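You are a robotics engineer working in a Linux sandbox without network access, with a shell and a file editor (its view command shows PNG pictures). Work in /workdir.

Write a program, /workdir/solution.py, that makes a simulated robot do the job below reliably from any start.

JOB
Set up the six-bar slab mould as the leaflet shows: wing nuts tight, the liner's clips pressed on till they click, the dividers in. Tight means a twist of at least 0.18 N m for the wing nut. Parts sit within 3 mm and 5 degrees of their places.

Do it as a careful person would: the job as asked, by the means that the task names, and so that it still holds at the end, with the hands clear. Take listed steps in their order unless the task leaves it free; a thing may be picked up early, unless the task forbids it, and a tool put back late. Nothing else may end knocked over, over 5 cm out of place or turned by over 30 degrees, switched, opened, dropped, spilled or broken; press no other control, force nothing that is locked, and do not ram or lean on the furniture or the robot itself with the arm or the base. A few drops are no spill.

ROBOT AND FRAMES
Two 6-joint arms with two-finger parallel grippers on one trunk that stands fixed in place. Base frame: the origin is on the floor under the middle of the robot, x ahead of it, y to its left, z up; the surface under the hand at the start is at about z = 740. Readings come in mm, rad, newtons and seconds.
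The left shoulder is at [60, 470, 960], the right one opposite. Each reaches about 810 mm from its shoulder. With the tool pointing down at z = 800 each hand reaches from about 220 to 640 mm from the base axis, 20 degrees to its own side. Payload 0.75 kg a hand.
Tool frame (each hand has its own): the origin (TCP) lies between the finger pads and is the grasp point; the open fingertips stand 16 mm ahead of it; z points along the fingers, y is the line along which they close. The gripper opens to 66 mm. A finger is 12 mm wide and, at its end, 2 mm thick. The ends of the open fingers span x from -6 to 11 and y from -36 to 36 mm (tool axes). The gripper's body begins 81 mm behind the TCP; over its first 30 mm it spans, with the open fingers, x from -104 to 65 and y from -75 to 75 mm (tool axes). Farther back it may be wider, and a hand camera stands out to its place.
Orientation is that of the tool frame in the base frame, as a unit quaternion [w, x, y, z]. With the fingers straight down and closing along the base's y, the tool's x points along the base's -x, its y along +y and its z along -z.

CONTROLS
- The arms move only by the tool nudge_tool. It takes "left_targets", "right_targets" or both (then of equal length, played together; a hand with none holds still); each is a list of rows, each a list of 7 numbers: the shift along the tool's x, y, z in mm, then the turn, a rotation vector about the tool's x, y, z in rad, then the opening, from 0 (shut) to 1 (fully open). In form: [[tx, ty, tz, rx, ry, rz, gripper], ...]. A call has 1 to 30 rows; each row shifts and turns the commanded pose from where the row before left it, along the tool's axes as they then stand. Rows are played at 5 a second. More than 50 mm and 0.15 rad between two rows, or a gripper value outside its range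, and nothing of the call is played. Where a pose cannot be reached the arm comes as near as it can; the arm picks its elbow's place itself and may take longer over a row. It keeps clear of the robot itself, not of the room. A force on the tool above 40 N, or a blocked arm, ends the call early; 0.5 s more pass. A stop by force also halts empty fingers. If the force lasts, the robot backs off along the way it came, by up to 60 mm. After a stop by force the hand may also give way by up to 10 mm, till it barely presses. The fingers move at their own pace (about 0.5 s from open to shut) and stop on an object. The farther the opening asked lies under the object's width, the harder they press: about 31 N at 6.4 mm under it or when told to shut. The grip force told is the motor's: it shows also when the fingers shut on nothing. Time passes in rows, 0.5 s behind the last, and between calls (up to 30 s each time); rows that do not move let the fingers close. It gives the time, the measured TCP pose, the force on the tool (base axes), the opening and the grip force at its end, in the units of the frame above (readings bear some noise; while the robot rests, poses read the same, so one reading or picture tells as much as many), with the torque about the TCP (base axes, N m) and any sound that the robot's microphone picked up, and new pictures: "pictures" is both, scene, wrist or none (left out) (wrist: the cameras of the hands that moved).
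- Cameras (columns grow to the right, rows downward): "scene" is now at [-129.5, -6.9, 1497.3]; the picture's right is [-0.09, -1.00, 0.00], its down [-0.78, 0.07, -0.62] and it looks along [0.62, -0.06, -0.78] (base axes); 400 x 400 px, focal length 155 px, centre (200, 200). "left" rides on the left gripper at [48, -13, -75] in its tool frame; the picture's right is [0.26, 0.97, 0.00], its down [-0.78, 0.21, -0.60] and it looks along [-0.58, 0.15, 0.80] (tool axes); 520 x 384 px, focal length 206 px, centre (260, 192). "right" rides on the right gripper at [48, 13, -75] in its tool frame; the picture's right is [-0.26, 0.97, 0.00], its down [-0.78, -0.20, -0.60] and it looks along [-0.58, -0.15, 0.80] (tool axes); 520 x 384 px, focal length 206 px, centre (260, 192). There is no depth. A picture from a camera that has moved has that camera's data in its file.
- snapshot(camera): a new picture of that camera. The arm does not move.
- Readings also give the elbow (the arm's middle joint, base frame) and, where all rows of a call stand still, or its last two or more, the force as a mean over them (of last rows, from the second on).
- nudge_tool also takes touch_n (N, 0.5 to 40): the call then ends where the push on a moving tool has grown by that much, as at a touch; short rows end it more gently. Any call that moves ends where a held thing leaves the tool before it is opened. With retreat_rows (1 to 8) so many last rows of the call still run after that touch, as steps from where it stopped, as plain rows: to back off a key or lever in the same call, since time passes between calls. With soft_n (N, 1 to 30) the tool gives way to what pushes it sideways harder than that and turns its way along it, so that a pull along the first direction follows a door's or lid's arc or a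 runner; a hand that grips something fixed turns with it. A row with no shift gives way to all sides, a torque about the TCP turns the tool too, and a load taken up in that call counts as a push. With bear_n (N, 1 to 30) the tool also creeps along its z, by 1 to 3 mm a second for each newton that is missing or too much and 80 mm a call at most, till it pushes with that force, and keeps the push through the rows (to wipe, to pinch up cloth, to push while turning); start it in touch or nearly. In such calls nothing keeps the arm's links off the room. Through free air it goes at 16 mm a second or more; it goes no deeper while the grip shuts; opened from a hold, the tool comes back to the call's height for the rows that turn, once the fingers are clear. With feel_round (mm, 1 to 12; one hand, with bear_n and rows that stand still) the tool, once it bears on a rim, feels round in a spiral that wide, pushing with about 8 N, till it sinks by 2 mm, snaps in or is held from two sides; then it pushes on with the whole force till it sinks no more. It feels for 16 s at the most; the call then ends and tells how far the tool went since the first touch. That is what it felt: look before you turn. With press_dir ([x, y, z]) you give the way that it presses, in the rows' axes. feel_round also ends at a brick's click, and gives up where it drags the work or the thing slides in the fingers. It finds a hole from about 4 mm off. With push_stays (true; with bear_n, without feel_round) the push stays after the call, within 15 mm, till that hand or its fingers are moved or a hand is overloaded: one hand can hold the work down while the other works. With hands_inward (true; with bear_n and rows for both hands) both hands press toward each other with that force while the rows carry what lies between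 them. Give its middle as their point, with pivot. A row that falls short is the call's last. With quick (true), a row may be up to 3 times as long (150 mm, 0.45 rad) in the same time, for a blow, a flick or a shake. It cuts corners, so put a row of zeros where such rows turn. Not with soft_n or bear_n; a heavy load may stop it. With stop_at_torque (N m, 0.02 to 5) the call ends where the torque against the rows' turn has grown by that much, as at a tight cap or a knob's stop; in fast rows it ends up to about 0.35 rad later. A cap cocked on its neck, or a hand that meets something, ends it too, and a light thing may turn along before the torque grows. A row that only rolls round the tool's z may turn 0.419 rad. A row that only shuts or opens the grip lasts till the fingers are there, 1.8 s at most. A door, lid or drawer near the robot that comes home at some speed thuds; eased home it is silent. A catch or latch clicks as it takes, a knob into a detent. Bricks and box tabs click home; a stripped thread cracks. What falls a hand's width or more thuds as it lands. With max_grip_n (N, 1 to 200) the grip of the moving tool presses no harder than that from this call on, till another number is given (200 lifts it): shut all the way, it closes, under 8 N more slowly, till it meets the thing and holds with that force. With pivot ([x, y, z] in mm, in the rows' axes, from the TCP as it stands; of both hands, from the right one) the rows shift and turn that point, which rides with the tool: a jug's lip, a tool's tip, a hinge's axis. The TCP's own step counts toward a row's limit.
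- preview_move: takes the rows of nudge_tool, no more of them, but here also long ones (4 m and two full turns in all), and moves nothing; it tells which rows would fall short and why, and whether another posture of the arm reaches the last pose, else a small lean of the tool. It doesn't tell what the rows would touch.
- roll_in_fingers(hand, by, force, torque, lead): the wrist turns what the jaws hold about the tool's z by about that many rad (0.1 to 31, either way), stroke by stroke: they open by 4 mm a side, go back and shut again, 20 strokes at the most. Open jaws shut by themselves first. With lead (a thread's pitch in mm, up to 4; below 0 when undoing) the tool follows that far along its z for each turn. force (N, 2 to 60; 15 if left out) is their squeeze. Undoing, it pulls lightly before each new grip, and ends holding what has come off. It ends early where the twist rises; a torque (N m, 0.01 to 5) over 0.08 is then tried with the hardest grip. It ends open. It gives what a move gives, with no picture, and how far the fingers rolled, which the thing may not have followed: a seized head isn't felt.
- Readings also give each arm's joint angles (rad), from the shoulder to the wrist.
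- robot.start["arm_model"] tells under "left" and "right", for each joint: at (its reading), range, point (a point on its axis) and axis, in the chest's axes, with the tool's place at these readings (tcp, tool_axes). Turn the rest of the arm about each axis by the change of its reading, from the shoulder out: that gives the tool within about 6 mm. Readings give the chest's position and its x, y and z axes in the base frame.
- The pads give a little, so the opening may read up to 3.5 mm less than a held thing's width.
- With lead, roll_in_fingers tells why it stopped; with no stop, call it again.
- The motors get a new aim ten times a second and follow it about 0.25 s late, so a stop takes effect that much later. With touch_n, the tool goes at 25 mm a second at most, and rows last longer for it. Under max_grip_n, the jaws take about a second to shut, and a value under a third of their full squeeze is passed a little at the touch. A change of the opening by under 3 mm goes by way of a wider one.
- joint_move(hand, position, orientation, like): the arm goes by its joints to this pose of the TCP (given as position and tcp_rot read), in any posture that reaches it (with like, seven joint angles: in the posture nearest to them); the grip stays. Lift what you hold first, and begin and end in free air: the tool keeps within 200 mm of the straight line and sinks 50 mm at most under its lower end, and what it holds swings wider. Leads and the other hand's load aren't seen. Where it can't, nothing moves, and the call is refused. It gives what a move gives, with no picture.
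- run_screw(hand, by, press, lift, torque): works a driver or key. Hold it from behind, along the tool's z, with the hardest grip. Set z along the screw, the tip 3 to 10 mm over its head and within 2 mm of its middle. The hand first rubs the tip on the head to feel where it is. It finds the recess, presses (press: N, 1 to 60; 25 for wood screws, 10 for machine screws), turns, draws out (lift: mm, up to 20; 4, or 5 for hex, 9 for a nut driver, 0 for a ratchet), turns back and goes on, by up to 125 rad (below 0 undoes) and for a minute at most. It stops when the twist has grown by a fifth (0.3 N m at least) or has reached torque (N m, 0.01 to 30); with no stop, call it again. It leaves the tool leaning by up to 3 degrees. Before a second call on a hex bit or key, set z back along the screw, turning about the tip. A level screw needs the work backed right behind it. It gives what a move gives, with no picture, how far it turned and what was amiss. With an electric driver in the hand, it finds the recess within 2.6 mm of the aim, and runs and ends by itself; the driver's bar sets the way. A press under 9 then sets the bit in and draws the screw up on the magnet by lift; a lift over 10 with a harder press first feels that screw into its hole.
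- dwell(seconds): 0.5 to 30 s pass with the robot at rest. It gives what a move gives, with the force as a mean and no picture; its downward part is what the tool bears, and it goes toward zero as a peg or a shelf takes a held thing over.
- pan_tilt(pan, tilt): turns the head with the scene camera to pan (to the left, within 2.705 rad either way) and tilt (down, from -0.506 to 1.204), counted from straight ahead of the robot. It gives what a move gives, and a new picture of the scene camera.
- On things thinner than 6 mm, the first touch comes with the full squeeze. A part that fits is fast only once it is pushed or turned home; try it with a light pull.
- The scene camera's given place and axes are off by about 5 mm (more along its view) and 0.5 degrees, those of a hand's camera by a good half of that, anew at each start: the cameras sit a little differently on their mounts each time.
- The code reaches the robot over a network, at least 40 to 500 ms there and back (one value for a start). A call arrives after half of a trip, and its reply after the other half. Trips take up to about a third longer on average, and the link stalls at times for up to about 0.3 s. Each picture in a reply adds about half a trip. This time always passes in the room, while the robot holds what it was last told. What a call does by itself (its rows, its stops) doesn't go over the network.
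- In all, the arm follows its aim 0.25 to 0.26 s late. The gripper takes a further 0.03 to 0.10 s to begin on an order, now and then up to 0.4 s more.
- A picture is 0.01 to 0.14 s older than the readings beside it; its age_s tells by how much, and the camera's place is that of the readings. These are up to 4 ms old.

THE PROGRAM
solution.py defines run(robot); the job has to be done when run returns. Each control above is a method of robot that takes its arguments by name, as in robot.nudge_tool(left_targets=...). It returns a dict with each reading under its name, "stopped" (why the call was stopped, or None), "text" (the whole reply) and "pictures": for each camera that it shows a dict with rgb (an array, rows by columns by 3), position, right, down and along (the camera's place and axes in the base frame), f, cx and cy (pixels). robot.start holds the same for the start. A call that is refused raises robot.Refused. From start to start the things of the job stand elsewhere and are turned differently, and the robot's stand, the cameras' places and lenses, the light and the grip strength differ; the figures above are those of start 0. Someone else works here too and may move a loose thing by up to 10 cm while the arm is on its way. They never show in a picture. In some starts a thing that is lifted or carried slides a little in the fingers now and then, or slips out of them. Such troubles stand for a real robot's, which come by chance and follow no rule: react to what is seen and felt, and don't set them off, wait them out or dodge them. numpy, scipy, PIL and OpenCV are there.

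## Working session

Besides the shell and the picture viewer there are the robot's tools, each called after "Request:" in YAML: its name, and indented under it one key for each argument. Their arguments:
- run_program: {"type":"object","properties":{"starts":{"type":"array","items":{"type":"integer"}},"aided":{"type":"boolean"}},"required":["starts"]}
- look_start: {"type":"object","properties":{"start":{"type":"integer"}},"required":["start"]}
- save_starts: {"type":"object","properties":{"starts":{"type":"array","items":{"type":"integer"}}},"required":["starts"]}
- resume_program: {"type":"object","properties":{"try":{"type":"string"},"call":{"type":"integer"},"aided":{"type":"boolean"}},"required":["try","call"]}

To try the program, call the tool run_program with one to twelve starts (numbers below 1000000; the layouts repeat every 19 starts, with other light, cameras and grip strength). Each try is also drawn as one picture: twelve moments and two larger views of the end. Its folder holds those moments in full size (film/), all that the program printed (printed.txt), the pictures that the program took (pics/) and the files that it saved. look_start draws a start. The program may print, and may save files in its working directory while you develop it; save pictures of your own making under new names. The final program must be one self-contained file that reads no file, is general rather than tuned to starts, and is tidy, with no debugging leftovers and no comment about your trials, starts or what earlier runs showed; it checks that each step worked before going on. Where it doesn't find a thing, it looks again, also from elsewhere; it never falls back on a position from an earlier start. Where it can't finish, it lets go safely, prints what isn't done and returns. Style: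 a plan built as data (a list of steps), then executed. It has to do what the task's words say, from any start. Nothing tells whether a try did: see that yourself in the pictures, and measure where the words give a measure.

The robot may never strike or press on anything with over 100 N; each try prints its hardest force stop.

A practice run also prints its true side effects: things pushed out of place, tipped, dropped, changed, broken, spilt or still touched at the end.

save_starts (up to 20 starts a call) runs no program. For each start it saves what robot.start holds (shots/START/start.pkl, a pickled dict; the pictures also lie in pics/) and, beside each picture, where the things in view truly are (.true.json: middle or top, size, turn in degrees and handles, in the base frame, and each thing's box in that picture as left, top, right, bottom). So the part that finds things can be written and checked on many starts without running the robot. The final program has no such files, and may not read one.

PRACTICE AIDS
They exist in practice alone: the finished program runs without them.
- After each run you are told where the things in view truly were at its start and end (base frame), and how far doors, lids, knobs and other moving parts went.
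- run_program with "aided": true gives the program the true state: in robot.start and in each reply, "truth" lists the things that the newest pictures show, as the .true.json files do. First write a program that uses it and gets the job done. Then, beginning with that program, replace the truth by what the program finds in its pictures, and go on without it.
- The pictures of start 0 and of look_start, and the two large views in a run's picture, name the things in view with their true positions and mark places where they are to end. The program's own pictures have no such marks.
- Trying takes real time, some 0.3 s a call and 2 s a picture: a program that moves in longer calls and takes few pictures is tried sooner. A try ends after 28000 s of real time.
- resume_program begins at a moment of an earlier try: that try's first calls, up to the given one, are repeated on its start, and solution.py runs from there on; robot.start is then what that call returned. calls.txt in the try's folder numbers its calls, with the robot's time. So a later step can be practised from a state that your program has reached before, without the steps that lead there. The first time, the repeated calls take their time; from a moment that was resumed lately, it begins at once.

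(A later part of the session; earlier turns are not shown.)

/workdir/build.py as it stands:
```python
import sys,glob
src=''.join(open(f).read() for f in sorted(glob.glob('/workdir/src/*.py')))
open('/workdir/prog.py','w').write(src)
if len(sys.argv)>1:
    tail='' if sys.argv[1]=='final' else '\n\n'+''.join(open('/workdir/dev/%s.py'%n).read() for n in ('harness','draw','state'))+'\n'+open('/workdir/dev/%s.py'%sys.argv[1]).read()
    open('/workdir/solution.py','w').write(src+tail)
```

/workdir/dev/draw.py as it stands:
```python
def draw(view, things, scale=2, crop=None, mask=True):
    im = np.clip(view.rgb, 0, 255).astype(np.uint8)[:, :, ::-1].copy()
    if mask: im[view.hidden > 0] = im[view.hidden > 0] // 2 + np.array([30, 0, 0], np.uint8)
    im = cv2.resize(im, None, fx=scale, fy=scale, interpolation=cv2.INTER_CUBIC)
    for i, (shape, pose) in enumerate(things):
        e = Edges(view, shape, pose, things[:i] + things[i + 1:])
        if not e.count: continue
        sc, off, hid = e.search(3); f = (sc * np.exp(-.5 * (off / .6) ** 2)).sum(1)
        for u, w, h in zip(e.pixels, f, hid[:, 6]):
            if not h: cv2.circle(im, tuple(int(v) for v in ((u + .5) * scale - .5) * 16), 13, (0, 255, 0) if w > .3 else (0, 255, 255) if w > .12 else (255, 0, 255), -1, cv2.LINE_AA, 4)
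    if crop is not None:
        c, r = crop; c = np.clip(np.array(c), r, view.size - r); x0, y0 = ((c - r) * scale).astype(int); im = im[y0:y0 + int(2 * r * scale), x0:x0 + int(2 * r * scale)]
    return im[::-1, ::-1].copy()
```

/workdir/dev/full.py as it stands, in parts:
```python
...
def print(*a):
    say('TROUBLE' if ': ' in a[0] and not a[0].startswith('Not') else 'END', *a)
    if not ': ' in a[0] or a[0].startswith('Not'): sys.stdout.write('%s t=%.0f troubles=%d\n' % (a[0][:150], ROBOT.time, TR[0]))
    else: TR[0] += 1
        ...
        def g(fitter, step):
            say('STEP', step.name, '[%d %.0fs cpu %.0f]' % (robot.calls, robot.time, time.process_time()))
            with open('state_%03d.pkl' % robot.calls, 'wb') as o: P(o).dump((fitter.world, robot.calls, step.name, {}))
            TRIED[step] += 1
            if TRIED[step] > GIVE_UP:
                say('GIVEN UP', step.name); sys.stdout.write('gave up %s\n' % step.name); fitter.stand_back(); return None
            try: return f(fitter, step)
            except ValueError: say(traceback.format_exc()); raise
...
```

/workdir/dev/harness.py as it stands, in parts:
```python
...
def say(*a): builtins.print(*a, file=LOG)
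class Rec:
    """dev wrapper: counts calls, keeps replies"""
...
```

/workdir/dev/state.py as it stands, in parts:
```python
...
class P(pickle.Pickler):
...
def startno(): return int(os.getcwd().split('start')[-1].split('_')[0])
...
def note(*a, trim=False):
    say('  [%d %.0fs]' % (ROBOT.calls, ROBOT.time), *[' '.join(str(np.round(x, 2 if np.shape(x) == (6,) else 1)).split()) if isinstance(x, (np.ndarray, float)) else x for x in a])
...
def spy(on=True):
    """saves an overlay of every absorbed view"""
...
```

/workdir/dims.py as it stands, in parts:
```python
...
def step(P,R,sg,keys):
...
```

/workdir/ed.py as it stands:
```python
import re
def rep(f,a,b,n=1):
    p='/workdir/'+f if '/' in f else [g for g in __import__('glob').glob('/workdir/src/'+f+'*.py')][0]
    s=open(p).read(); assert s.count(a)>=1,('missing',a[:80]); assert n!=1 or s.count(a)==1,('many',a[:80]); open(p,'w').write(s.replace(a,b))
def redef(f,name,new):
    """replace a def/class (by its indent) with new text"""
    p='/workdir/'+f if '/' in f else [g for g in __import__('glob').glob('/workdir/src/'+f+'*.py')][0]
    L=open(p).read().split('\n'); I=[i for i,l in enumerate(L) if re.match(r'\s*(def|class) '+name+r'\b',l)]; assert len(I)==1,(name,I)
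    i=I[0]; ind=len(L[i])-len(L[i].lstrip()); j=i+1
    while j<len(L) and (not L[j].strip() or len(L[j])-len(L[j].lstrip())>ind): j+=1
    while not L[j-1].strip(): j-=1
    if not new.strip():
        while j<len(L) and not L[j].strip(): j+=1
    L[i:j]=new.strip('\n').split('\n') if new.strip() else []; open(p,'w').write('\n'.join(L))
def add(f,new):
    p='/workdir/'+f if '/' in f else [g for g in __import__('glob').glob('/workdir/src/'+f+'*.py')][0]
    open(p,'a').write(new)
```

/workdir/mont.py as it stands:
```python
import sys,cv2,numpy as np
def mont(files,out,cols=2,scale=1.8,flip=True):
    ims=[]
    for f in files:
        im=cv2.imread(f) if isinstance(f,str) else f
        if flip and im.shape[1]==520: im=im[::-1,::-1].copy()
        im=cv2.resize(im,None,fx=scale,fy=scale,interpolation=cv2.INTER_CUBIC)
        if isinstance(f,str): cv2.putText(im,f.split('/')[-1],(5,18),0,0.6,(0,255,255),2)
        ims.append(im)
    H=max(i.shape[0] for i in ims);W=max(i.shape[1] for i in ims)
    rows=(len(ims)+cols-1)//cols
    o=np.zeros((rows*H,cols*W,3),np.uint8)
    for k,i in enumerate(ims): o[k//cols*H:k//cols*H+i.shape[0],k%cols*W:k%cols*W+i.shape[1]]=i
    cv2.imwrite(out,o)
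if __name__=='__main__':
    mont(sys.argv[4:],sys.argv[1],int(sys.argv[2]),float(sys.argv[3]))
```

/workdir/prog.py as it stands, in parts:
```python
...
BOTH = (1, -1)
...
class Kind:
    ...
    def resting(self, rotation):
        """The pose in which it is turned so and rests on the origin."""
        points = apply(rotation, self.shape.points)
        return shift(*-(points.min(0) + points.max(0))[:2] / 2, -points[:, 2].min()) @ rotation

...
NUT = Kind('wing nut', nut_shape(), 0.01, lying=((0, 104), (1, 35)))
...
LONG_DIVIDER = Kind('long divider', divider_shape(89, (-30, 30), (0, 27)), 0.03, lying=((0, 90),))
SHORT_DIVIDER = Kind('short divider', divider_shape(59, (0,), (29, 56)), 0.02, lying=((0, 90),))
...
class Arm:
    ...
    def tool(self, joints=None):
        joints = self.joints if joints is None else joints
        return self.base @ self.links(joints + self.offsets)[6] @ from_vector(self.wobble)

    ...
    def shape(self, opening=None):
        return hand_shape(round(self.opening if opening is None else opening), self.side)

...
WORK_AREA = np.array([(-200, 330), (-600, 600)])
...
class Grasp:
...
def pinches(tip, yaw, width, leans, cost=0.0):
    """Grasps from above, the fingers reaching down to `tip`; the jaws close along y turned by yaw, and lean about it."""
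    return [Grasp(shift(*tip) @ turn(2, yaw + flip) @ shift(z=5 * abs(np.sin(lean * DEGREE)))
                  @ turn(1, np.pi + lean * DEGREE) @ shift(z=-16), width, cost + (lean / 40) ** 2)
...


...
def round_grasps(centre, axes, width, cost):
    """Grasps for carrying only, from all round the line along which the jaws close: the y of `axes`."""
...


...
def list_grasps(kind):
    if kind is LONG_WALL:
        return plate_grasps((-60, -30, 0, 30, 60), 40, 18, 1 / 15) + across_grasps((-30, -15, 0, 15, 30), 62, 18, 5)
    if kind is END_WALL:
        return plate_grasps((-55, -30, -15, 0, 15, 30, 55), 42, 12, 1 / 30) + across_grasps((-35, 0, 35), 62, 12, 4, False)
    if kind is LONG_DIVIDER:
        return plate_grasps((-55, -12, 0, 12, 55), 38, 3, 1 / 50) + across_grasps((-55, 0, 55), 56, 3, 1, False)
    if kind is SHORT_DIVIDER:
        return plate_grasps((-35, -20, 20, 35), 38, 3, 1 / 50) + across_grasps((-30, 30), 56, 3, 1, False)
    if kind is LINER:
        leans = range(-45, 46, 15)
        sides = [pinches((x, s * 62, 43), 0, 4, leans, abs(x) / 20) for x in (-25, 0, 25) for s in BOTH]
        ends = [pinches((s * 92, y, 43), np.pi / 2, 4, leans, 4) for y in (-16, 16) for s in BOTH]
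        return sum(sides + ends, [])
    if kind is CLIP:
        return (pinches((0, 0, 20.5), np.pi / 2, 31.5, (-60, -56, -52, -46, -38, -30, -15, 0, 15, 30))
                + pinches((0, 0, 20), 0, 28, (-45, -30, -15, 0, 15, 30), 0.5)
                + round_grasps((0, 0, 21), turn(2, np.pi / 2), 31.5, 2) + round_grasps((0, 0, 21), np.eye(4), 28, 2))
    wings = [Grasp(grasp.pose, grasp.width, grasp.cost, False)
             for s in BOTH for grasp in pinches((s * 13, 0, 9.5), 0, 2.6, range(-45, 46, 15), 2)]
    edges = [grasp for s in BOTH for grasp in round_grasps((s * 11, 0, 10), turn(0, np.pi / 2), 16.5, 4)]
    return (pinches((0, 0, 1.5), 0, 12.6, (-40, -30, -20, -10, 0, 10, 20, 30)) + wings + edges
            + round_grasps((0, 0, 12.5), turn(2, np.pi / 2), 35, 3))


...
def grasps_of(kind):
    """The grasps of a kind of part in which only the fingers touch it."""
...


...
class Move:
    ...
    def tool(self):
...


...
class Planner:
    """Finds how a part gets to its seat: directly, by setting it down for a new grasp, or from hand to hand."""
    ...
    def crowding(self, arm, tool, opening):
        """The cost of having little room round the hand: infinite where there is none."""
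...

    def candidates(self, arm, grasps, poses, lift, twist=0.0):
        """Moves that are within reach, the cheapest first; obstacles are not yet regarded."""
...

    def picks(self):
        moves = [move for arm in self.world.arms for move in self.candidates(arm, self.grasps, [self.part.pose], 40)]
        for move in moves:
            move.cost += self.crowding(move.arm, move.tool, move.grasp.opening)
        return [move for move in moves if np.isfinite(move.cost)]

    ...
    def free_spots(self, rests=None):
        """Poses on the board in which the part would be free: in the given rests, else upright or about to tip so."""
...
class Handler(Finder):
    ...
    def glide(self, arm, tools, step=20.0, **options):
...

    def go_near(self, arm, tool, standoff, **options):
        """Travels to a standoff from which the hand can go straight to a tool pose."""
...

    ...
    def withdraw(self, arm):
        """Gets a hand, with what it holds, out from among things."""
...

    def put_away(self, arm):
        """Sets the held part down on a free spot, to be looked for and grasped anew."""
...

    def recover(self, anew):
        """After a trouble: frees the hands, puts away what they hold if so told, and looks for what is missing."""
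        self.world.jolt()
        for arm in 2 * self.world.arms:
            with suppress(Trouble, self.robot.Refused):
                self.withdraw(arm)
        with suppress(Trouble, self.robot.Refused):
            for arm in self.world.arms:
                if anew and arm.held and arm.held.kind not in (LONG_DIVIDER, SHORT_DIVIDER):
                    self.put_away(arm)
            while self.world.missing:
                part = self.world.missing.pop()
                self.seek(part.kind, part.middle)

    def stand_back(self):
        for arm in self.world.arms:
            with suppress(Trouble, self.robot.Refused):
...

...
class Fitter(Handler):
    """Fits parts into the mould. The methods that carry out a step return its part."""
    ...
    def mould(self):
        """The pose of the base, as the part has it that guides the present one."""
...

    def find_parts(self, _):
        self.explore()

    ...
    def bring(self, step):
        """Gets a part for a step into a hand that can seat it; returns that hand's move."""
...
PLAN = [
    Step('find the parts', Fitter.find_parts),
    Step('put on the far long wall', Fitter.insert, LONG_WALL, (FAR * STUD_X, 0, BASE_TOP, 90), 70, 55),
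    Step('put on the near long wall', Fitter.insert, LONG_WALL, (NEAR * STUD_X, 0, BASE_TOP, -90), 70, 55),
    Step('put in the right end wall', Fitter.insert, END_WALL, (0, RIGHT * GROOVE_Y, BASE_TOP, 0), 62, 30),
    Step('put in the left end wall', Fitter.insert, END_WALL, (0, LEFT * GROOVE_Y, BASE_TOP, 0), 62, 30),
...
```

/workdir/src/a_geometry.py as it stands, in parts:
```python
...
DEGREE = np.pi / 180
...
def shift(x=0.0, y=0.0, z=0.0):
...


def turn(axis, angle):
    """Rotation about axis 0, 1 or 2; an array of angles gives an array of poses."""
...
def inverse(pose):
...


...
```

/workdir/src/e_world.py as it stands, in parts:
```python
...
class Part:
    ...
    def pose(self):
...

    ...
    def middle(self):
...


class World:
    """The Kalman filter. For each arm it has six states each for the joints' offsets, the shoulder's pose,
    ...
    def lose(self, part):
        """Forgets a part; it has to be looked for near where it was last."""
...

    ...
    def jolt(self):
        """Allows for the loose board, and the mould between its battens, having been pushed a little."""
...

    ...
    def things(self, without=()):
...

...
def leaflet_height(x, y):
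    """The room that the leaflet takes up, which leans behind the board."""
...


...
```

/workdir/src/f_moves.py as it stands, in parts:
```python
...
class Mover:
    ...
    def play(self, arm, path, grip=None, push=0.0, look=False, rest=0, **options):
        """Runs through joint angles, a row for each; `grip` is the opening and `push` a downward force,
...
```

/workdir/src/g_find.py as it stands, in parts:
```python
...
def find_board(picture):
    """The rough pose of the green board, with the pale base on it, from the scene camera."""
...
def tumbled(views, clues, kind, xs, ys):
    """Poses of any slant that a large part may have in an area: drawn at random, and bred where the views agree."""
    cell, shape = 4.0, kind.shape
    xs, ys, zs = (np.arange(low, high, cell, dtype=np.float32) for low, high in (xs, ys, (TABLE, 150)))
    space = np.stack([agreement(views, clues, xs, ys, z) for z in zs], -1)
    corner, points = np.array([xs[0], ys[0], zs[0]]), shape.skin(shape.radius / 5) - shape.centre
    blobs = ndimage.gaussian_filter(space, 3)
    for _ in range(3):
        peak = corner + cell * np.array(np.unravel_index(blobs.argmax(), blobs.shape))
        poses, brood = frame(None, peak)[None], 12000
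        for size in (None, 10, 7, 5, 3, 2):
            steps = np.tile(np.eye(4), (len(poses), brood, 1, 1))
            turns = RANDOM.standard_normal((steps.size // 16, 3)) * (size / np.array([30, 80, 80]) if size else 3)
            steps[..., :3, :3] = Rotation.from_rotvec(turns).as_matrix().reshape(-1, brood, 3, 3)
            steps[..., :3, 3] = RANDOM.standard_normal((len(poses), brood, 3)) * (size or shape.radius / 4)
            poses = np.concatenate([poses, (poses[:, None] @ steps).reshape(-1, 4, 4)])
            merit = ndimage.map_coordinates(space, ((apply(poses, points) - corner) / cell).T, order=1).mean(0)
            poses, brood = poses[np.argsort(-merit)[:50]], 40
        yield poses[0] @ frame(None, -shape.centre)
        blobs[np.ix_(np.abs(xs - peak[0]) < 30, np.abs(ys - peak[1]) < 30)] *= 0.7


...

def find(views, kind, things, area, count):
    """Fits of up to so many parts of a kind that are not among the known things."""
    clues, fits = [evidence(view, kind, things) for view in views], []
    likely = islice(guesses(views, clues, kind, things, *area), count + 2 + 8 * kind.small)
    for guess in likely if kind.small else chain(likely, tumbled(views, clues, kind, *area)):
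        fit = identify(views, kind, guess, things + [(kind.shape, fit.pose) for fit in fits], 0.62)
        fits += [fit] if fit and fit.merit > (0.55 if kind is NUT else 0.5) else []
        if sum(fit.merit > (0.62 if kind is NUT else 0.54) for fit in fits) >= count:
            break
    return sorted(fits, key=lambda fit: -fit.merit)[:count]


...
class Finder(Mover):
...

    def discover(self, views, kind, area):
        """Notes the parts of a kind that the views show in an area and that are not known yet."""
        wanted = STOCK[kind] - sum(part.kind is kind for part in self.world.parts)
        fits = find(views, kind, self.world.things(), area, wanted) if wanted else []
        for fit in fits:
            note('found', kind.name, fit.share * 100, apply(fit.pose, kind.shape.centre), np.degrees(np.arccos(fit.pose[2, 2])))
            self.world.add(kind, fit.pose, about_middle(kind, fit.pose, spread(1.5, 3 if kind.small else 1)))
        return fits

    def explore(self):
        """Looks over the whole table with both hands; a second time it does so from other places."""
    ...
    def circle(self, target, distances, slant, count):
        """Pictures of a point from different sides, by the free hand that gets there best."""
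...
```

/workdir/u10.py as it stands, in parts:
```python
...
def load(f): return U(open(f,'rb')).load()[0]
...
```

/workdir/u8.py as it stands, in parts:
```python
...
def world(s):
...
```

```bash
cd /workdir; cat > e2.py <<'EOF'
from ed import *
rep('g_', """    corner, points = np.array([xs[0], ys[0], zs[0]]), shape.skin""", """    space[leaflet_height(xs[:, None], ys) > 30] = 0
    corner, points = np.array([xs[0], ys[0], zs[0]]), shape.skin""")
rep('g_', '''def find(views, kind, things, area, count):
    """Fits of up to so many parts of a kind that are not among the known things."""''', '''def find(views, kind, things, area, count, hints=()):
    """Fits of up to so many parts of a kind that are not among the known things; `hints` are poses to try first."""''')
rep('g_', """    for guess in likely if kind.small else chain(likely, tumbled(views, clues, kind, *area)):""", """    for guess in chain(hints, likely, () if kind.small else tumbled(views, clues, kind, *area)):""")
rep('g_', """    def discover(self, views, kind, area):""", """    def discover(self, views, kind, area, hints=()):""")
rep('g_', """area, wanted) if wanted else []""", """area, wanted, hints) if wanted else []""")
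redef('g_', 'seek', '''
    def seek(self, part, hints):
        """Looks for a lost part round the place where it was last."""
        target = np.r_[np.clip(part.middle[:2], *WORK_AREA.T), 20]
        area = np.clip(target[:2, None] + np.array([-1, 1]) * (150 + part.kind.shape.radius), WORK_AREA[:, :1], WORK_AREA[:, 1:])
        views = []
        for distances, slant in (((240, 300), 25), ((200, 260), 45)):
            views += self.circle(target, distances, slant, 3)
            if self.discover(views, part.kind, area, hints):
                return
''')
redef('i_', 'recover', '')
rep('i_', '''    def find_parts(self, _):''', '''    def recover(self, anew):
        """After a trouble: frees the hands, puts away what they hold if so told, and looks for what is missing."""
        self.world.jolt()
        for arm in 2 * self.world.arms:
            with suppress(Trouble, self.robot.Refused):
                self.withdraw(arm)
        with suppress(Trouble, self.robot.Refused):
            for arm in self.world.arms:
                if anew and arm.held and arm.held.kind not in (LONG_DIVIDER, SHORT_DIVIDER):
                    self.put_away(arm)
            while self.world.missing:
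                part = self.world.missing.pop()
                in_seat = [] if part.goal is None else [shift(z=height) @ self.mould() @ part.goal for height in (0, 7)]
                self.seek(part, in_seat + [part.pose])

    def find_parts(self, _):''')
rep('h_', """    edges = [grasp for s in BOTH for grasp in round_grasps((s * 11, 0, 10), turn(0, np.pi / 2), 16.5, 4)]
    return (pinches((0, 0, 1.5), 0, 12.6, (-40, -30, -20, -10, 0, 10, 20, 30)) + wings + edges
""", """    return (pinches((0, 0, 1.5), 0, 12.6, (-40, -30, -20, -10, 0, 10, 20, 30)) + wings
""")
EOF
python3 e2.py; ls dev; cat u7.py; grep -v 'found\|stroke.*False\|wring\|^      play' runs/038_start9/log.txt | sed -n '/far left wing nut \[263/,/GIVEN/p' | cut -c1-220
```

```text
draw.py
full.py
harness.py
state.py
survey.py
x1.py
x2.py
x3.py
from dv import *
from u8 import desc,world
for s in eval(sys.argv[1]):
    print('== layout',s,BOARDS[s]); w,f=world(s)
    for st in PLAN:
        if not st.kind or st.name.startswith('tighten'): continue
        t0=time.time(); seat=f.seat_of(st); c=[(Planner(w,p).way(seat),p) for p in w.parts if p.kind is st.kind and not p.seated]; ok=[x for x in c if x[0]]
        if not ok: print('  ',st.name,'NO WAY',[(p.middle.round(),len(Planner(w,p).picks())) for _,p in c]); p=c[0][1]; p.place=seat.goals[0]; p.seated=True; continue
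        (cost,take,stop,pl),p=min(ok,key=lambda x:x[0][0]); m=p.middle.round(); p.place=pl.pose; p.seated=True
        if len(sys.argv)<3 or cost>float(sys.argv[2]): print('  %-19s %4.1f'%(st.name[6:],cost),m,desc(take),'|',stop and '%s t%d %s'%(stop.pose[:3,3].round(),np.degrees(np.arccos(stop.pose[2,2])),desc(stop)),'|',desc(pl),'%d/%d %.1fs'%(len(ok),len(c),time.time()-t0))
STEP start the far left wing nut [263 697s cpu 94]
  [265 707s] inspect (89.16290114412556, array([135., 482.,  -2.]), np.float64(94.0), np.float64(92.0)) (array([135., 481.,  -3.]), 97.0, 90)
  [269 718s] took wing nut left w 16.5 9.8 False lean 7.1 [0.7 0.3 0.8]
TROUBLE start the far left wing nut: the fingers missed the wing nut
STEP start the far left wing nut [271 721s cpu 100]
  [273 729s] inspect (85.03854772849539, array([143., 482.,  -3.]), np.float64(144.0), np.float64(90.0)) (array([142., 482.,  -3.]), 144.0, 90)
  [277 741s] took wing nut left w 16.5 9.9 False lean 16.4 [-3.1 1. 0.9]
TROUBLE start the far left wing nut: the fingers missed the wing nut
STEP start the far left wing nut [279 744s cpu 107]
  [281 753s] jump left wing nut 61.1 126 71.9 134 [ 1.7 -1.28 -1.11 0.03 -0.01 -0.01]
  [281 753s] inspect (80.79289864923102, array([144., 488.,  -3.]), np.float64(152.0), np.float64(90.0)) (array([143., 487.,  -3.]), 152.0, 90)
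  [285 764s] took wing nut left w 34 11.2 False lean 19.5 [-0.3 0.1 1.2]
TROUBLE start the far left wing nut: the fingers missed the wing nut
STEP start the far left wing nut [287 766s cpu 114]
  [289 774s] inspect (80.84401337587478, array([158., 488.,  -3.]), np.float64(152.0), np.float64(117.0)) (array([158., 488.,  -3.]), 152.0, 118)
  [293 786s] took wing nut left w 35 33.4 False lean 12.7 [ 0.1 -0.5 0. ]
  [301 808s] inspect (89.09032102474042, array([-128.,  175.,    6.]), np.float64(-29.0), np.float64(117.0)) (array([-128.,  175.,    6.]), -28.0, 118)
  [305 818s] took wing nut left w 34 0.0 False lean 48.4 [0.7 1.7 1.2]
TROUBLE start the far left wing nut: the fingers missed the wing nut
STEP start the far left wing nut [309 823s cpu 127]
GIVEN UP start the far left wing nut
```

```bash
cd /workdir; cat > dev/nuts.py <<'EOF'
def run(robot):
    global ROBOT
    ROBOT = robot = Rec(robot); spy(); rng = np.random.default_rng(startno())
    f = Fitter(robot, World(robot.start, find_board(robot.start['pictures']['scene']))); w = f.world
    f.explore(); step = next(s for s in PLAN if s.name.startswith('start'))
    nuts = lambda: [p for p in w.parts if p.kind is NUT]
    f.loose = lambda step: [p for p in nuts() if p.pose[2, 2] < 0.5 or p is f.cur] or nuts()
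    f.cur = None; sd = f.set_down
    def set_down(move):
        p = move.arm.held; f.cur = p; sd(move); note('set down', 'lean', np.degrees(np.arccos(-move.tool[2, 2])), 'tilt', np.degrees(np.arccos(move.pose[2, 2])), move.pose[:3, 3])
    f.set_down = set_down
    while robot.time < 640:
        try:
            say('ROUND [%d %.0fs]' % (robot.calls, robot.time), [int(np.degrees(np.arccos(p.pose[2, 2]))) for p in nuts()])
            with open('state_%03d.pkl' % robot.calls, 'wb') as o: P(o).dump((w, robot.calls, step.name, {}))
            move = f.bring(step); arm = move.arm; p = arm.held; say('GOT IT'); f.cur = None
            if not any(q.pose[2, 2] < 0.5 for q in nuts() if q is not p) or 1:
                pl = Planner(w, p); tilt = rng.choice([0, 1])
                spots = shift(z=14) @ pl.free_spots([NUT.resting(turn(0, 55 * DEGREE))]); spots = spots[rng.permutation(len(spots))[:150]]
                for m in pl.candidates(arm, [Grasp(inverse(p.place), arm.opening, 0)], spots, 40):
                    if pl.crowding(arm, m.tool, 30) < 9: break
                else: say('no drop spot'); f.put_away(arm); continue
                f.go_near(arm, m.tool, shift(z=35) @ m.tool); f.glide(arm, [m.tool], rest=1)
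                f.play(arm, [None], grip=30, rest=2); note('dropped at', p.middle); w.lose(p); f.recover(False)
        except (Trouble, robot.Refused) as t:
            say('TROUBLE', t); f.recover(False)
        except Exception: say(traceback.format_exc()); break
    f.stand_back()
EOF
python3 build.py nuts; export OMP_NUM_THREADS=1; timeout 500 python3 u7.py "(10,18)" 9 2>&1 | cut -c1-200
```

```text
== layout 10 (532, 20)
   odd wing nut 90 90.0
   the far long wall  26.2 [  0. 195.  31.] l w18 x-30 ln14 az0 cam+0.3 c2.2 e0 | [-172.   80.  150.] t0 r w18 x+29 ln29 az89 cam+0.5 c0.0 e0 | r w18 x+29 ln150 az90 cam-0.5 c18.0 e0 2/2 3.0s
== layout 18 (482, 20)
   odd wing nut 90 91.0
   odd wing nut 90 91.0
   the far long wall  15.7 [  0. 250.  31.] l w18 x+0 ln0 az0 cam-0.0 c0.0 e0 | [-122.   80.  150.] t0 r w18 x-60 ln59 az29 cam-0.9 c0.0 e0 | r w18 x-60 ln59 az90 cam-0.9 c9.3 e10 2/2 2.2s
   start the far right wing nut NO WAY [(array([ 16., 439.,  -3.]), 0)]
```

```bash
cd /workdir; cat u8.py dv.py | head -70; python3 - <<'EOF'
import pickle,numpy as np
T=pickle.load(open('truth.pkl','rb'))
for L in range(19):
    print(L,[(np.round(t['c']).astype(int).tolist(),t['yaw'],t['tilt']) for t in T[L] if t['name']=='wing nut'])
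EOF
```

```text
from dv import *
def desc(m):
    T=m.tool; q,c=m.arm.solve(T); g=m.grasp.pose; return '%s w%d x%+d ln%d az%d cam%+.1f c%.1f e%d'%(m.arm.name[0],m.grasp.width,g[0,3]+16*g[0,2],np.degrees(np.arccos(-T[2,2])),np.degrees(np.arctan2(T[1,2],T[0,2])),T[2,0],m.cost,m.early)
def world(s):
    d=pickle.load(open(f'shots/{s}/start.pkl','rb')); w=World(d,shift(*BOARDS[s],749)); w.surveyed=True; f=Fitter(None,w)
    for t in truths(s):
        if t['name'] in KINDS:
            T=truepose(t)
            if t['name']=='long wall' and t['tilt']>80: T=frame(None,t['c'])@turn(2,t['yaw']*DEGREE)@turn(0,np.pi/2)@shift(z=-31)
            elif t['tilt']>3:
                k=KINDS[t['name']]; fs=find(views(s),k,w.things(),t['c'][:2,None]+(-25,25),1); 
                T=identify(views(s),k,fs[0].pose,w.things(),1).pose; print('   odd',t['name'],t['tilt'],np.degrees(np.arccos(T[2,2])).round())
            w.add(KINDS[t['name']],T,spread(1,1))
    return w,f
"""dev helpers for offline work"""
from prog import *
import os, prog, pickle, time, glob, sys
from mont import mont
np.set_printoptions(precision=2, suppress=True, linewidth=220)
BOARDS=[(482,-80),(532,-30),(482,20),(532,-30),(432,-30),(482,20),(482,20),(532,20),(482,20),(482,20),(532,20),(482,20),(432,-30),(482,20),(482,-30),(432,70),(482,-30),(482,-80),(482,20)]
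exec(open('/workdir/dev/draw.py').read())
KINDS={'long wall':LONG_WALL,'end wall':END_WALL,'small liner':LINER,'long divider':LONG_DIVIDER,'short divider':SHORT_DIVIDER,'wing nut':NUT,'liner clip':CLIP}
def surveylog(s): return pickle.load(open(glob.glob(f'/workdir/runs/01[56]_start{s}/log.pkl')[0],'rb'))
def truths(s):
    try: return pickle.load(open('/workdir/truth.pkl','rb'))[s]
    except Exception: pass
    start,log,_=surveylog(s); T={}
    for r in [start]+[r for _,_,r in log]:
        for t in r.get('truth') or []:
            T[(t['name'],*np.round(np.array(t['centre'])/6))]=t
    out=[]
    for t in T.values():
        t=dict(t); t['c']=np.array(t['centre'])-[*BOARDS[s],749]
        if not any(o['name']==t['name'] and norm(o['c']-t['c'])<5 for o in out): out.append(t)
    return out
def truepose(t): k=KINDS[t['name']]; return frame(None,t['c'])@turn(2,t['yaw']*DEGREE)@frame(None,-k.shape.centre)
def replay(s,each=None):
    start,log,aims=surveylog(s)
    w=World(start,find_board(start['pictures']['scene'])); w.add(BASE, shift(BASE_X), spread((0.7, 0.7, 0.05), (0.02, 0.02, 0.3))); V=[]
    if each: each(w)
    for name,kw,r in log:
        w.read(r)
        for a in w.arms:
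            if a.name in (r.get('pictures') or {}):
                v=w.absorb(a,r['pictures'][a.name]); v.arm=a; v.joints=a.joints; v.raw=r['pictures'][a.name]['rgb']; V.append(v)
    return w,V
def mkview(raw,cam,f,tint,hid,name=None):
    v=View(dict(rgb=raw,f=f,cx=raw.shape[1]/2,cy=raw.shape[0]/2),cam); v.tones-=tint.astype(np.float32); v.hidden=np.unpackbits(hid).reshape(v.hidden.shape).astype(np.float32); v.name=name; return v
def views(s): return [mkview(*x) for x in pickle.load(open('/workdir/vs/%d.pkl'%s,'rb'))]
0 [([-187, 436, 0], 29.0, 0), ([-83, 461, 0], -94.0, 0), ([-190, 246, 0], -96.0, 0), ([210, 342, 0], -133.0, 0)]
1 [([-187, 157, 0], 58.0, 0), ([-34, 463, 0], -60.0, 0), ([-187, 94, 0], 151.0, 0), ([-90, 469, 0], 131.0, 0)]
2 [([-126, 43, 9], 91.0, 0), ([-178, 207, 0], -3.0, 0), ([149, 245, 9], 90.0, 0), ([-125, 467, 0], -127.0, 0)]
3 [([-75, 345, 9], -119.0, 0), ([37, 338, 9], 6.0, 0), ([-135, 125, 9], -157.0, 0), ([-124, 377, 9], -41.0, 0)]
4 [([53, 524, 0], 100.0, 0), ([42, 435, 3], -104.0, 44), ([96, 423, 9], -5.0, 0), ([-69, 418, 9], 30.0, 0)]
5 [([-4, 424, 9], 150.0, 0), ([120, 407, 9], -101.0, 0), ([62, 510, 0], -2.0, 0), ([-126, 302, 9], -135.0, 0)]
6 [([-12, 409, 9], -38.0, 0), ([-167, 442, 0], 36.0, 0), ([-162, 299, 2], -168.0, 22), ([-80, 356, 9], -150.0, 0)]
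7 [([-176, 356, 0], 91.0, 0), ([12, 404, 9], 147.0, 0), ([112, 410, 9], -169.0, 0), ([54, 505, 0], -141.0, 0)]
8 [([196, 259, 0], -39.0, 0), ([-148, 340, 9], 19.0, 0), ([127, 439, 0], -135.0, 0), ([-187, 227, 0], -90.0, 0)]
9 [([-43, 354, 9], -45.0, 0), ([-83, 147, 9], 90.0, 0), ([103, 479, 0], 57.0, 0), ([-171, 312, -3], -107.0, 118)]
10 [([-53, 383, 9], 84.0, 0), ([107, 466, 0], -70.0, 0), ([-104, 449, -3], -176.0, 90), ([106, 406, 9], -179.0, 0)]
11 [([-97, 330, 9], 167.0, 0), ([-54, 411, 9], -115.0, 0), ([-159, 437, 0], 12.0, 0), ([70, 420, 9], -112.0, 0)]
12 [([-2, 515, 0], -77.0, 0), ([-65, 487, 0], -28.0, 0), ([-38, 358, 9], -145.0, 0), ([52, 422, 9], -41.0, 0)]
13 [([-186, 414, 0], -51.0, 0), ([-145, 325, 9], 84.0, 0), ([-55, 438, 0], 40.0, 0), ([-162, 486, 0], -99.0, 0)]
14 [([-121, 333, 9], 169.0, 0), ([-89, 85, 9], -165.0, 0), ([-1, 420, 9], 17.0, 0), ([-186, 323, 0], 42.0, 0)]
15 [([143, 449, 0], 54.0, 0), ([17, 497, 0], -176.0, 0), ([-106, 115, 9], 115.0, 0), ([-165, 103, 0], 143.0, 0)]
16 [([168, 444, 0], 92.0, 0), ([-35, 416, 9], -178.0, 0), ([53, 401, 9], 15.0, 0), ([-97, 156, 9], -150.0, 0)]
17 [([-92, 368, 9], 146.0, 0), ([152, 436, 0], -19.0, 0), ([-149, 317, 9], -102.0, 0), ([-87, 472, 0], 3.0, 0)]
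18 [([17, 439, -3], -150.0, 90), ([-186, 104, 0], -108.0, 0), ([48, 528, 0], 137.0, 0), ([84, 442, -3], -172.0, 90)]
```

```bash
cd /workdir; cat > e2.py <<'EOF'
from ed import *
rep('h_', """    return (pinches((0, 0, 1.5), 0, 12.6, (-40, -30, -20, -10, 0, 10, 20, 30)) + wings
""", """    hub = [Grasp(shift(0, s * 1.3, 4.5) @ turn(0, s * np.pi / 2) @ turn(2, flip) @ shift(z=-5.5 * abs(np.sin(lean * DEGREE)))
                 @ turn(1, lean * DEGREE) @ shift(z=-16), 12.3, 1 + (lean / 15) ** 2, False, 3.0)
           for s, flip, lean in product(BOTH, (np.pi / 2, -np.pi / 2), range(-28, 29, 7))]
    return (pinches((0, 0, 1.5), 0, 12.6, (-40, -30, -20, -10, 0, 10, 20, 30)) + wings + hub
""")
rep('dev/nuts.py', """            move = f.bring(step);""", """            bad = 12.3 if rng.random() < 0.35 else 34
            f.shunned = [g for g in grasps_of(NUT) if g.width == 12.3 == bad] * 3; BAD[0] = 9 * (bad == 34); say('   avoid', bad)
            move = f.bring(step);""")
add('dev/nuts.py', """
BAD = [0]; _scoops = scoops
def scoops(pose): return [Grasp(g.pose, g.width, g.cost + BAD[0], g.firm, g.push) for g in _scoops(pose)]
""")
EOF
python3 e2.py; python3 build.py nuts; export OMP_NUM_THREADS=1; timeout 500 python3 u7.py "(9,10,18)" 0 2>&1 | grep 'nut\|==' | cut -c1-200
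```

```text
== layout 9 (482, 20)
   odd wing nut 118 119.0
  the near left wing nut  0.0 [-43. 354.   9.] l w12 x+0 ln0 az-44 cam-0.0 c0.0 e0 | None | l w12 x+0 ln0 az0 cam-0.0 c0.0 e0 4/4 4.1s
  the near right wing nut  2.5 [103. 479.   0.] l w12 x+0 ln40 az57 cam-0.6 c1.3 e0 | None | l w12 x+0 ln40 az-59 cam-0.6 c1.2 e0 3/3 2.0s
  the far left wing nut  1.4 [-83. 147.   9.] l w12 x+0 ln29 az-90 cam-0.5 c0.8 e0 | None | l w12 x+0 ln29 az-30 cam-0.5 c0.6 e0 2/2 1.1s
  the far right wing nut 95.8 [-171.  313.   -3.] l w12 x+0 ln8 az-6 cam-0.1 c3.7 e0 | [-107.  275.   10.] t119 l w12 x+0 ln8 az-126 cam-0.1 c0.0 e0 | l w34 x+0 ln51 az-15 cam-0.8 c28.4 e0 1/1 0.9s
== layout 10 (532, 20)
   odd wing nut 90 90.0
  the near left wing nut  0.0 [-53. 383.   9.] l w12 x+0 ln0 az84 cam-0.0 c0.0 e0 | None | l w12 x+0 ln0 az0 cam-0.0 c0.0 e0 4/4 2.2s
  the near right wing nut  4.4 [106. 406.   9.] l w12 x+0 ln10 az0 cam-0.2 c0.1 e0 | [-128.  -35.    0.] t0 l w12 x+0 ln10 az-90 cam-0.2 c0.0 e0 | r w12 x+0 ln10 az44 cam-0.2 c0.1 e0 3/3 2.2s
  the far left wing nut  1.5 [107. 466.   0.] l w12 x+0 ln29 az-70 cam-0.5 c0.8 e0 | None | l w12 x+0 ln29 az-30 cam-0.5 c0.7 e0 2/2 1.0s
  the far right wing nut  8.1 [-104.  450.   -2.] l w34 x-1 ln19 az-86 cam+0.3 c1.3 e0 | [-129.  -35.    2.] t14 l w34 x-1 ln56 az-17 cam-0.8 c0.0 e0 | r w12 x+0 ln40 az29 cam-0.6 c1.2 e0 1/1 1.0s
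== layout 18 (482, 20)
   odd wing nut 90 93.0
   odd wing nut 90 89.0
  the near left wing nut  0.0 [-186.  104.    0.] l w12 x+0 ln0 az-108 cam-0.0 c0.0 e0 | None | l w12 x+0 ln0 az0 cam-0.0 c0.0 e0 3/4 2.5s
  the near right wing nut  2.5 [ 48. 528.   0.] l w12 x+0 ln40 az-43 cam-0.6 c1.3 e0 | None | l w12 x+0 ln40 az-60 cam-0.6 c1.2 e0 2/3 2.0s
  the far left wing nut  6.5 [ 84. 443.  -3.] l w34 x+0 ln35 az-81 cam+0.6 c2.0 e0 | [-128.  210.    0.] t0 l w34 x+0 ln53 az-163 cam-0.8 c0.0 e0 | l w12 x+0 ln20 az-30 cam-0.3 c0.3 e0 1/2 1.5s
   start the far right wing nut NO WAY [(array([ 16., 439.,  -3.]), 0)]
```

```bash
cd /workdir; cat > e2.py <<'EOF'
from ed import *
rep('h_', """            move.cost += self.crowding(move.arm, move.tool, move.grasp.opening)
        return [move""", """            move.cost += self.crowding(move.arm, shift(z=0.8 * move.grasp.push) @ move.tool, move.grasp.opening)
        return [move""")
EOF
python3 e2.py; python3 build.py nuts; export OMP_NUM_THREADS=1; timeout 500 python3 u7.py "(18,)" 0 2>&1 | grep 'nut\|==' | cut -c1-200
```

```text
== layout 18 (482, 20)
   odd wing nut 90 92.0
   odd wing nut 90 90.0
  the near left wing nut  0.0 [-186.  104.    0.] l w12 x+0 ln0 az-108 cam-0.0 c0.0 e0 | None | l w12 x+0 ln0 az0 cam-0.0 c0.0 e0 4/4 5.1s
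  the near right wing nut  2.5 [ 48. 528.   0.] l w12 x+0 ln40 az-43 cam-0.6 c1.3 e0 | None | l w12 x+0 ln40 az-60 cam-0.6 c1.2 e0 3/3 2.5s
  the far left wing nut  6.5 [ 84. 443.  -3.] l w34 x+0 ln35 az-81 cam+0.6 c2.0 e0 | [-128.  245.    0.] t0 l w34 x+0 ln54 az-164 cam-0.8 c0.0 e0 | l w12 x+0 ln20 az-30 cam-0.3 c0.3 e0 2/2 1.8s
  the far right wing nut 10.6 [ 16. 439.  -3.] l w12 x+0 ln27 az-27 cam+0.4 c4.3 e0 | [-128. -174.    2.] t14 l w12 x+0 ln55 az-90 cam-0.8 c0.0 e0 | r w12 x+0 ln29 az29 cam-0.5 c0.6 e0 1/1 0.7s
```

Request:
run_program:
  starts: [18,9]
  aided: true

```text
start 18: the program ran to its end; ended at 663 s after 195 calls; force stops 0; side effects: none; picture: runs/039_start18/film.png
truly, at the start (base frame, mm): long wall middle [482.0, 215.0, 780.0], turned 0.0 degrees; end wall middle [552.0, 330.0, 780.0], turned 0.0 degrees; long wall middle [482.0, 270.0, 780.0], turned 0.0 degrees; end wall middle [552.0, 390.0, 780.0], turned 0.0 degrees; small liner middle [590.0, -320.0, 780.0], turned 178.0 degrees; long divider middle [447.0, -280.0, 780.0], turned -90.0 degrees; short divider middle [402.0, -280.0, 780.0], turned -90.0 degrees; short divider middle [357.0, -280.0, 780.0], turned -90.0 degrees; wing nut middle [499.0, 459.0, 746.0], turned -150.0 degrees; wing nut middle [296.0, 124.0, 749.0], turned -108.0 degrees; wing nut middle [530.0, 548.0, 749.0], turned 137.0 degrees; liner clip middle [358.0, 45.0, 763.0], turned -55.0 degrees; liner clip middle [303.0, 223.0, 754.0], turned -101.0 degrees; liner clip middle [571.0, -154.0, 763.0], turned -88.0 degrees; liner clip middle [601.0, -201.0, 763.0], turned 84.0 degrees; mould base middle [522.0, 20.0, 791.0], turned -90.0 degrees
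truly, at the end (base frame, mm): long wall middle [482.0, 215.0, 780.0], turned 0.0 degrees; end wall middle [552.0, 303.0, 773.0], turned 0.0 degrees; long wall middle [482.0, 268.0, 781.0], turned 0.0 degrees; end wall middle [552.0, 363.0, 755.0], turned 0.0 degrees; small liner middle [590.0, -320.0, 780.0], turned 178.0 degrees; long divider middle [447.0, -280.0, 780.0], turned -90.0 degrees; short divider middle [402.0, -280.0, 780.0], turned -90.0 degrees; short divider middle [357.0, -280.0, 780.0], turned -90.0 degrees; wing nut middle [308.0, 412.0, 746.0], turned 147.0 degrees; liner clip middle [358.0, 45.0, 763.0], turned -55.0 degrees; liner clip middle [303.0, 223.0, 754.0], turned -101.0 degrees; liner clip middle [571.0, -154.0, 763.0], turned -88.0 degrees; liner clip middle [601.0, -201.0, 763.0], turned 84.0 degrees

start 9: the program ran to its end; ended at 673 s after 248 calls; force stops 0; side effects: none; picture: runs/039_start9/film.png
truly, at the start (base frame, mm): long wall middle [482.0, 215.0, 780.0], turned 0.0 degrees; end wall middle [552.0, 330.0, 780.0], turned 0.0 degrees; long wall middle [482.0, 270.0, 780.0], turned 0.0 degrees; end wall middle [552.0, 390.0, 780.0], turned 0.0 degrees; small liner middle [539.0, -241.0, 780.0], turned -88.0 degrees; long divider middle [447.0, -280.0, 780.0], turned -90.0 degrees; short divider middle [402.0, -280.0, 780.0], turned -90.0 degrees; short divider middle [357.0, -280.0, 780.0], turned -90.0 degrees; wing nut middle [439.0, 374.0, 758.0], turned -45.0 degrees; wing nut middle [399.0, 167.0, 758.0], turned 90.0 degrees; wing nut middle [585.0, 499.0, 749.0], turned 57.0 degrees; liner clip middle [309.0, 149.0, 754.0], turned -75.0 degrees; liner clip middle [315.0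, 53.0, 759.0], turned 165.0 degrees; liner clip middle [370.0, -43.0, 763.0], turned -92.0 degrees; liner clip middle [314.0, -94.0, 754.0], turned -177.0 degrees; slab mould board middle [482.0, 20.0, 755.0], turned -90.0 degrees
truly, at the end (base frame, mm): long wall middle [486.0, 215.0, 780.0], turned 0.0 degrees; end wall middle [557.0, 330.0, 780.0], turned 0.0 degrees; long wall middle [486.0, 270.0, 780.0], turned 0.0 degrees; end wall middle [557.0, 390.0, 780.0], turned 0.0 degrees; small liner middle [541.0, -241.0, 780.0], turned -88.0 degrees; long divider middle [448.0, -279.0, 780.0], turned -90.0 degrees; short divider middle [403.0, -279.0, 780.0], turned -90.0 degrees; short divider middle [358.0, -279.0, 780.0], turned -90.0 degrees; wing nut middle [325.0, 285.0, 746.0], turned -117.0 degrees; liner clip middle [309.0, 149.0, 754.0], turned -75.0 degrees; liner clip middle [316.0, 54.0, 759.0], turned 165.0 degrees; liner clip middle [373.0, -42.0, 763.0], turned -92.0 degrees; liner clip middle [314.0, -94.0, 754.0], turned -177.0 degrees
```

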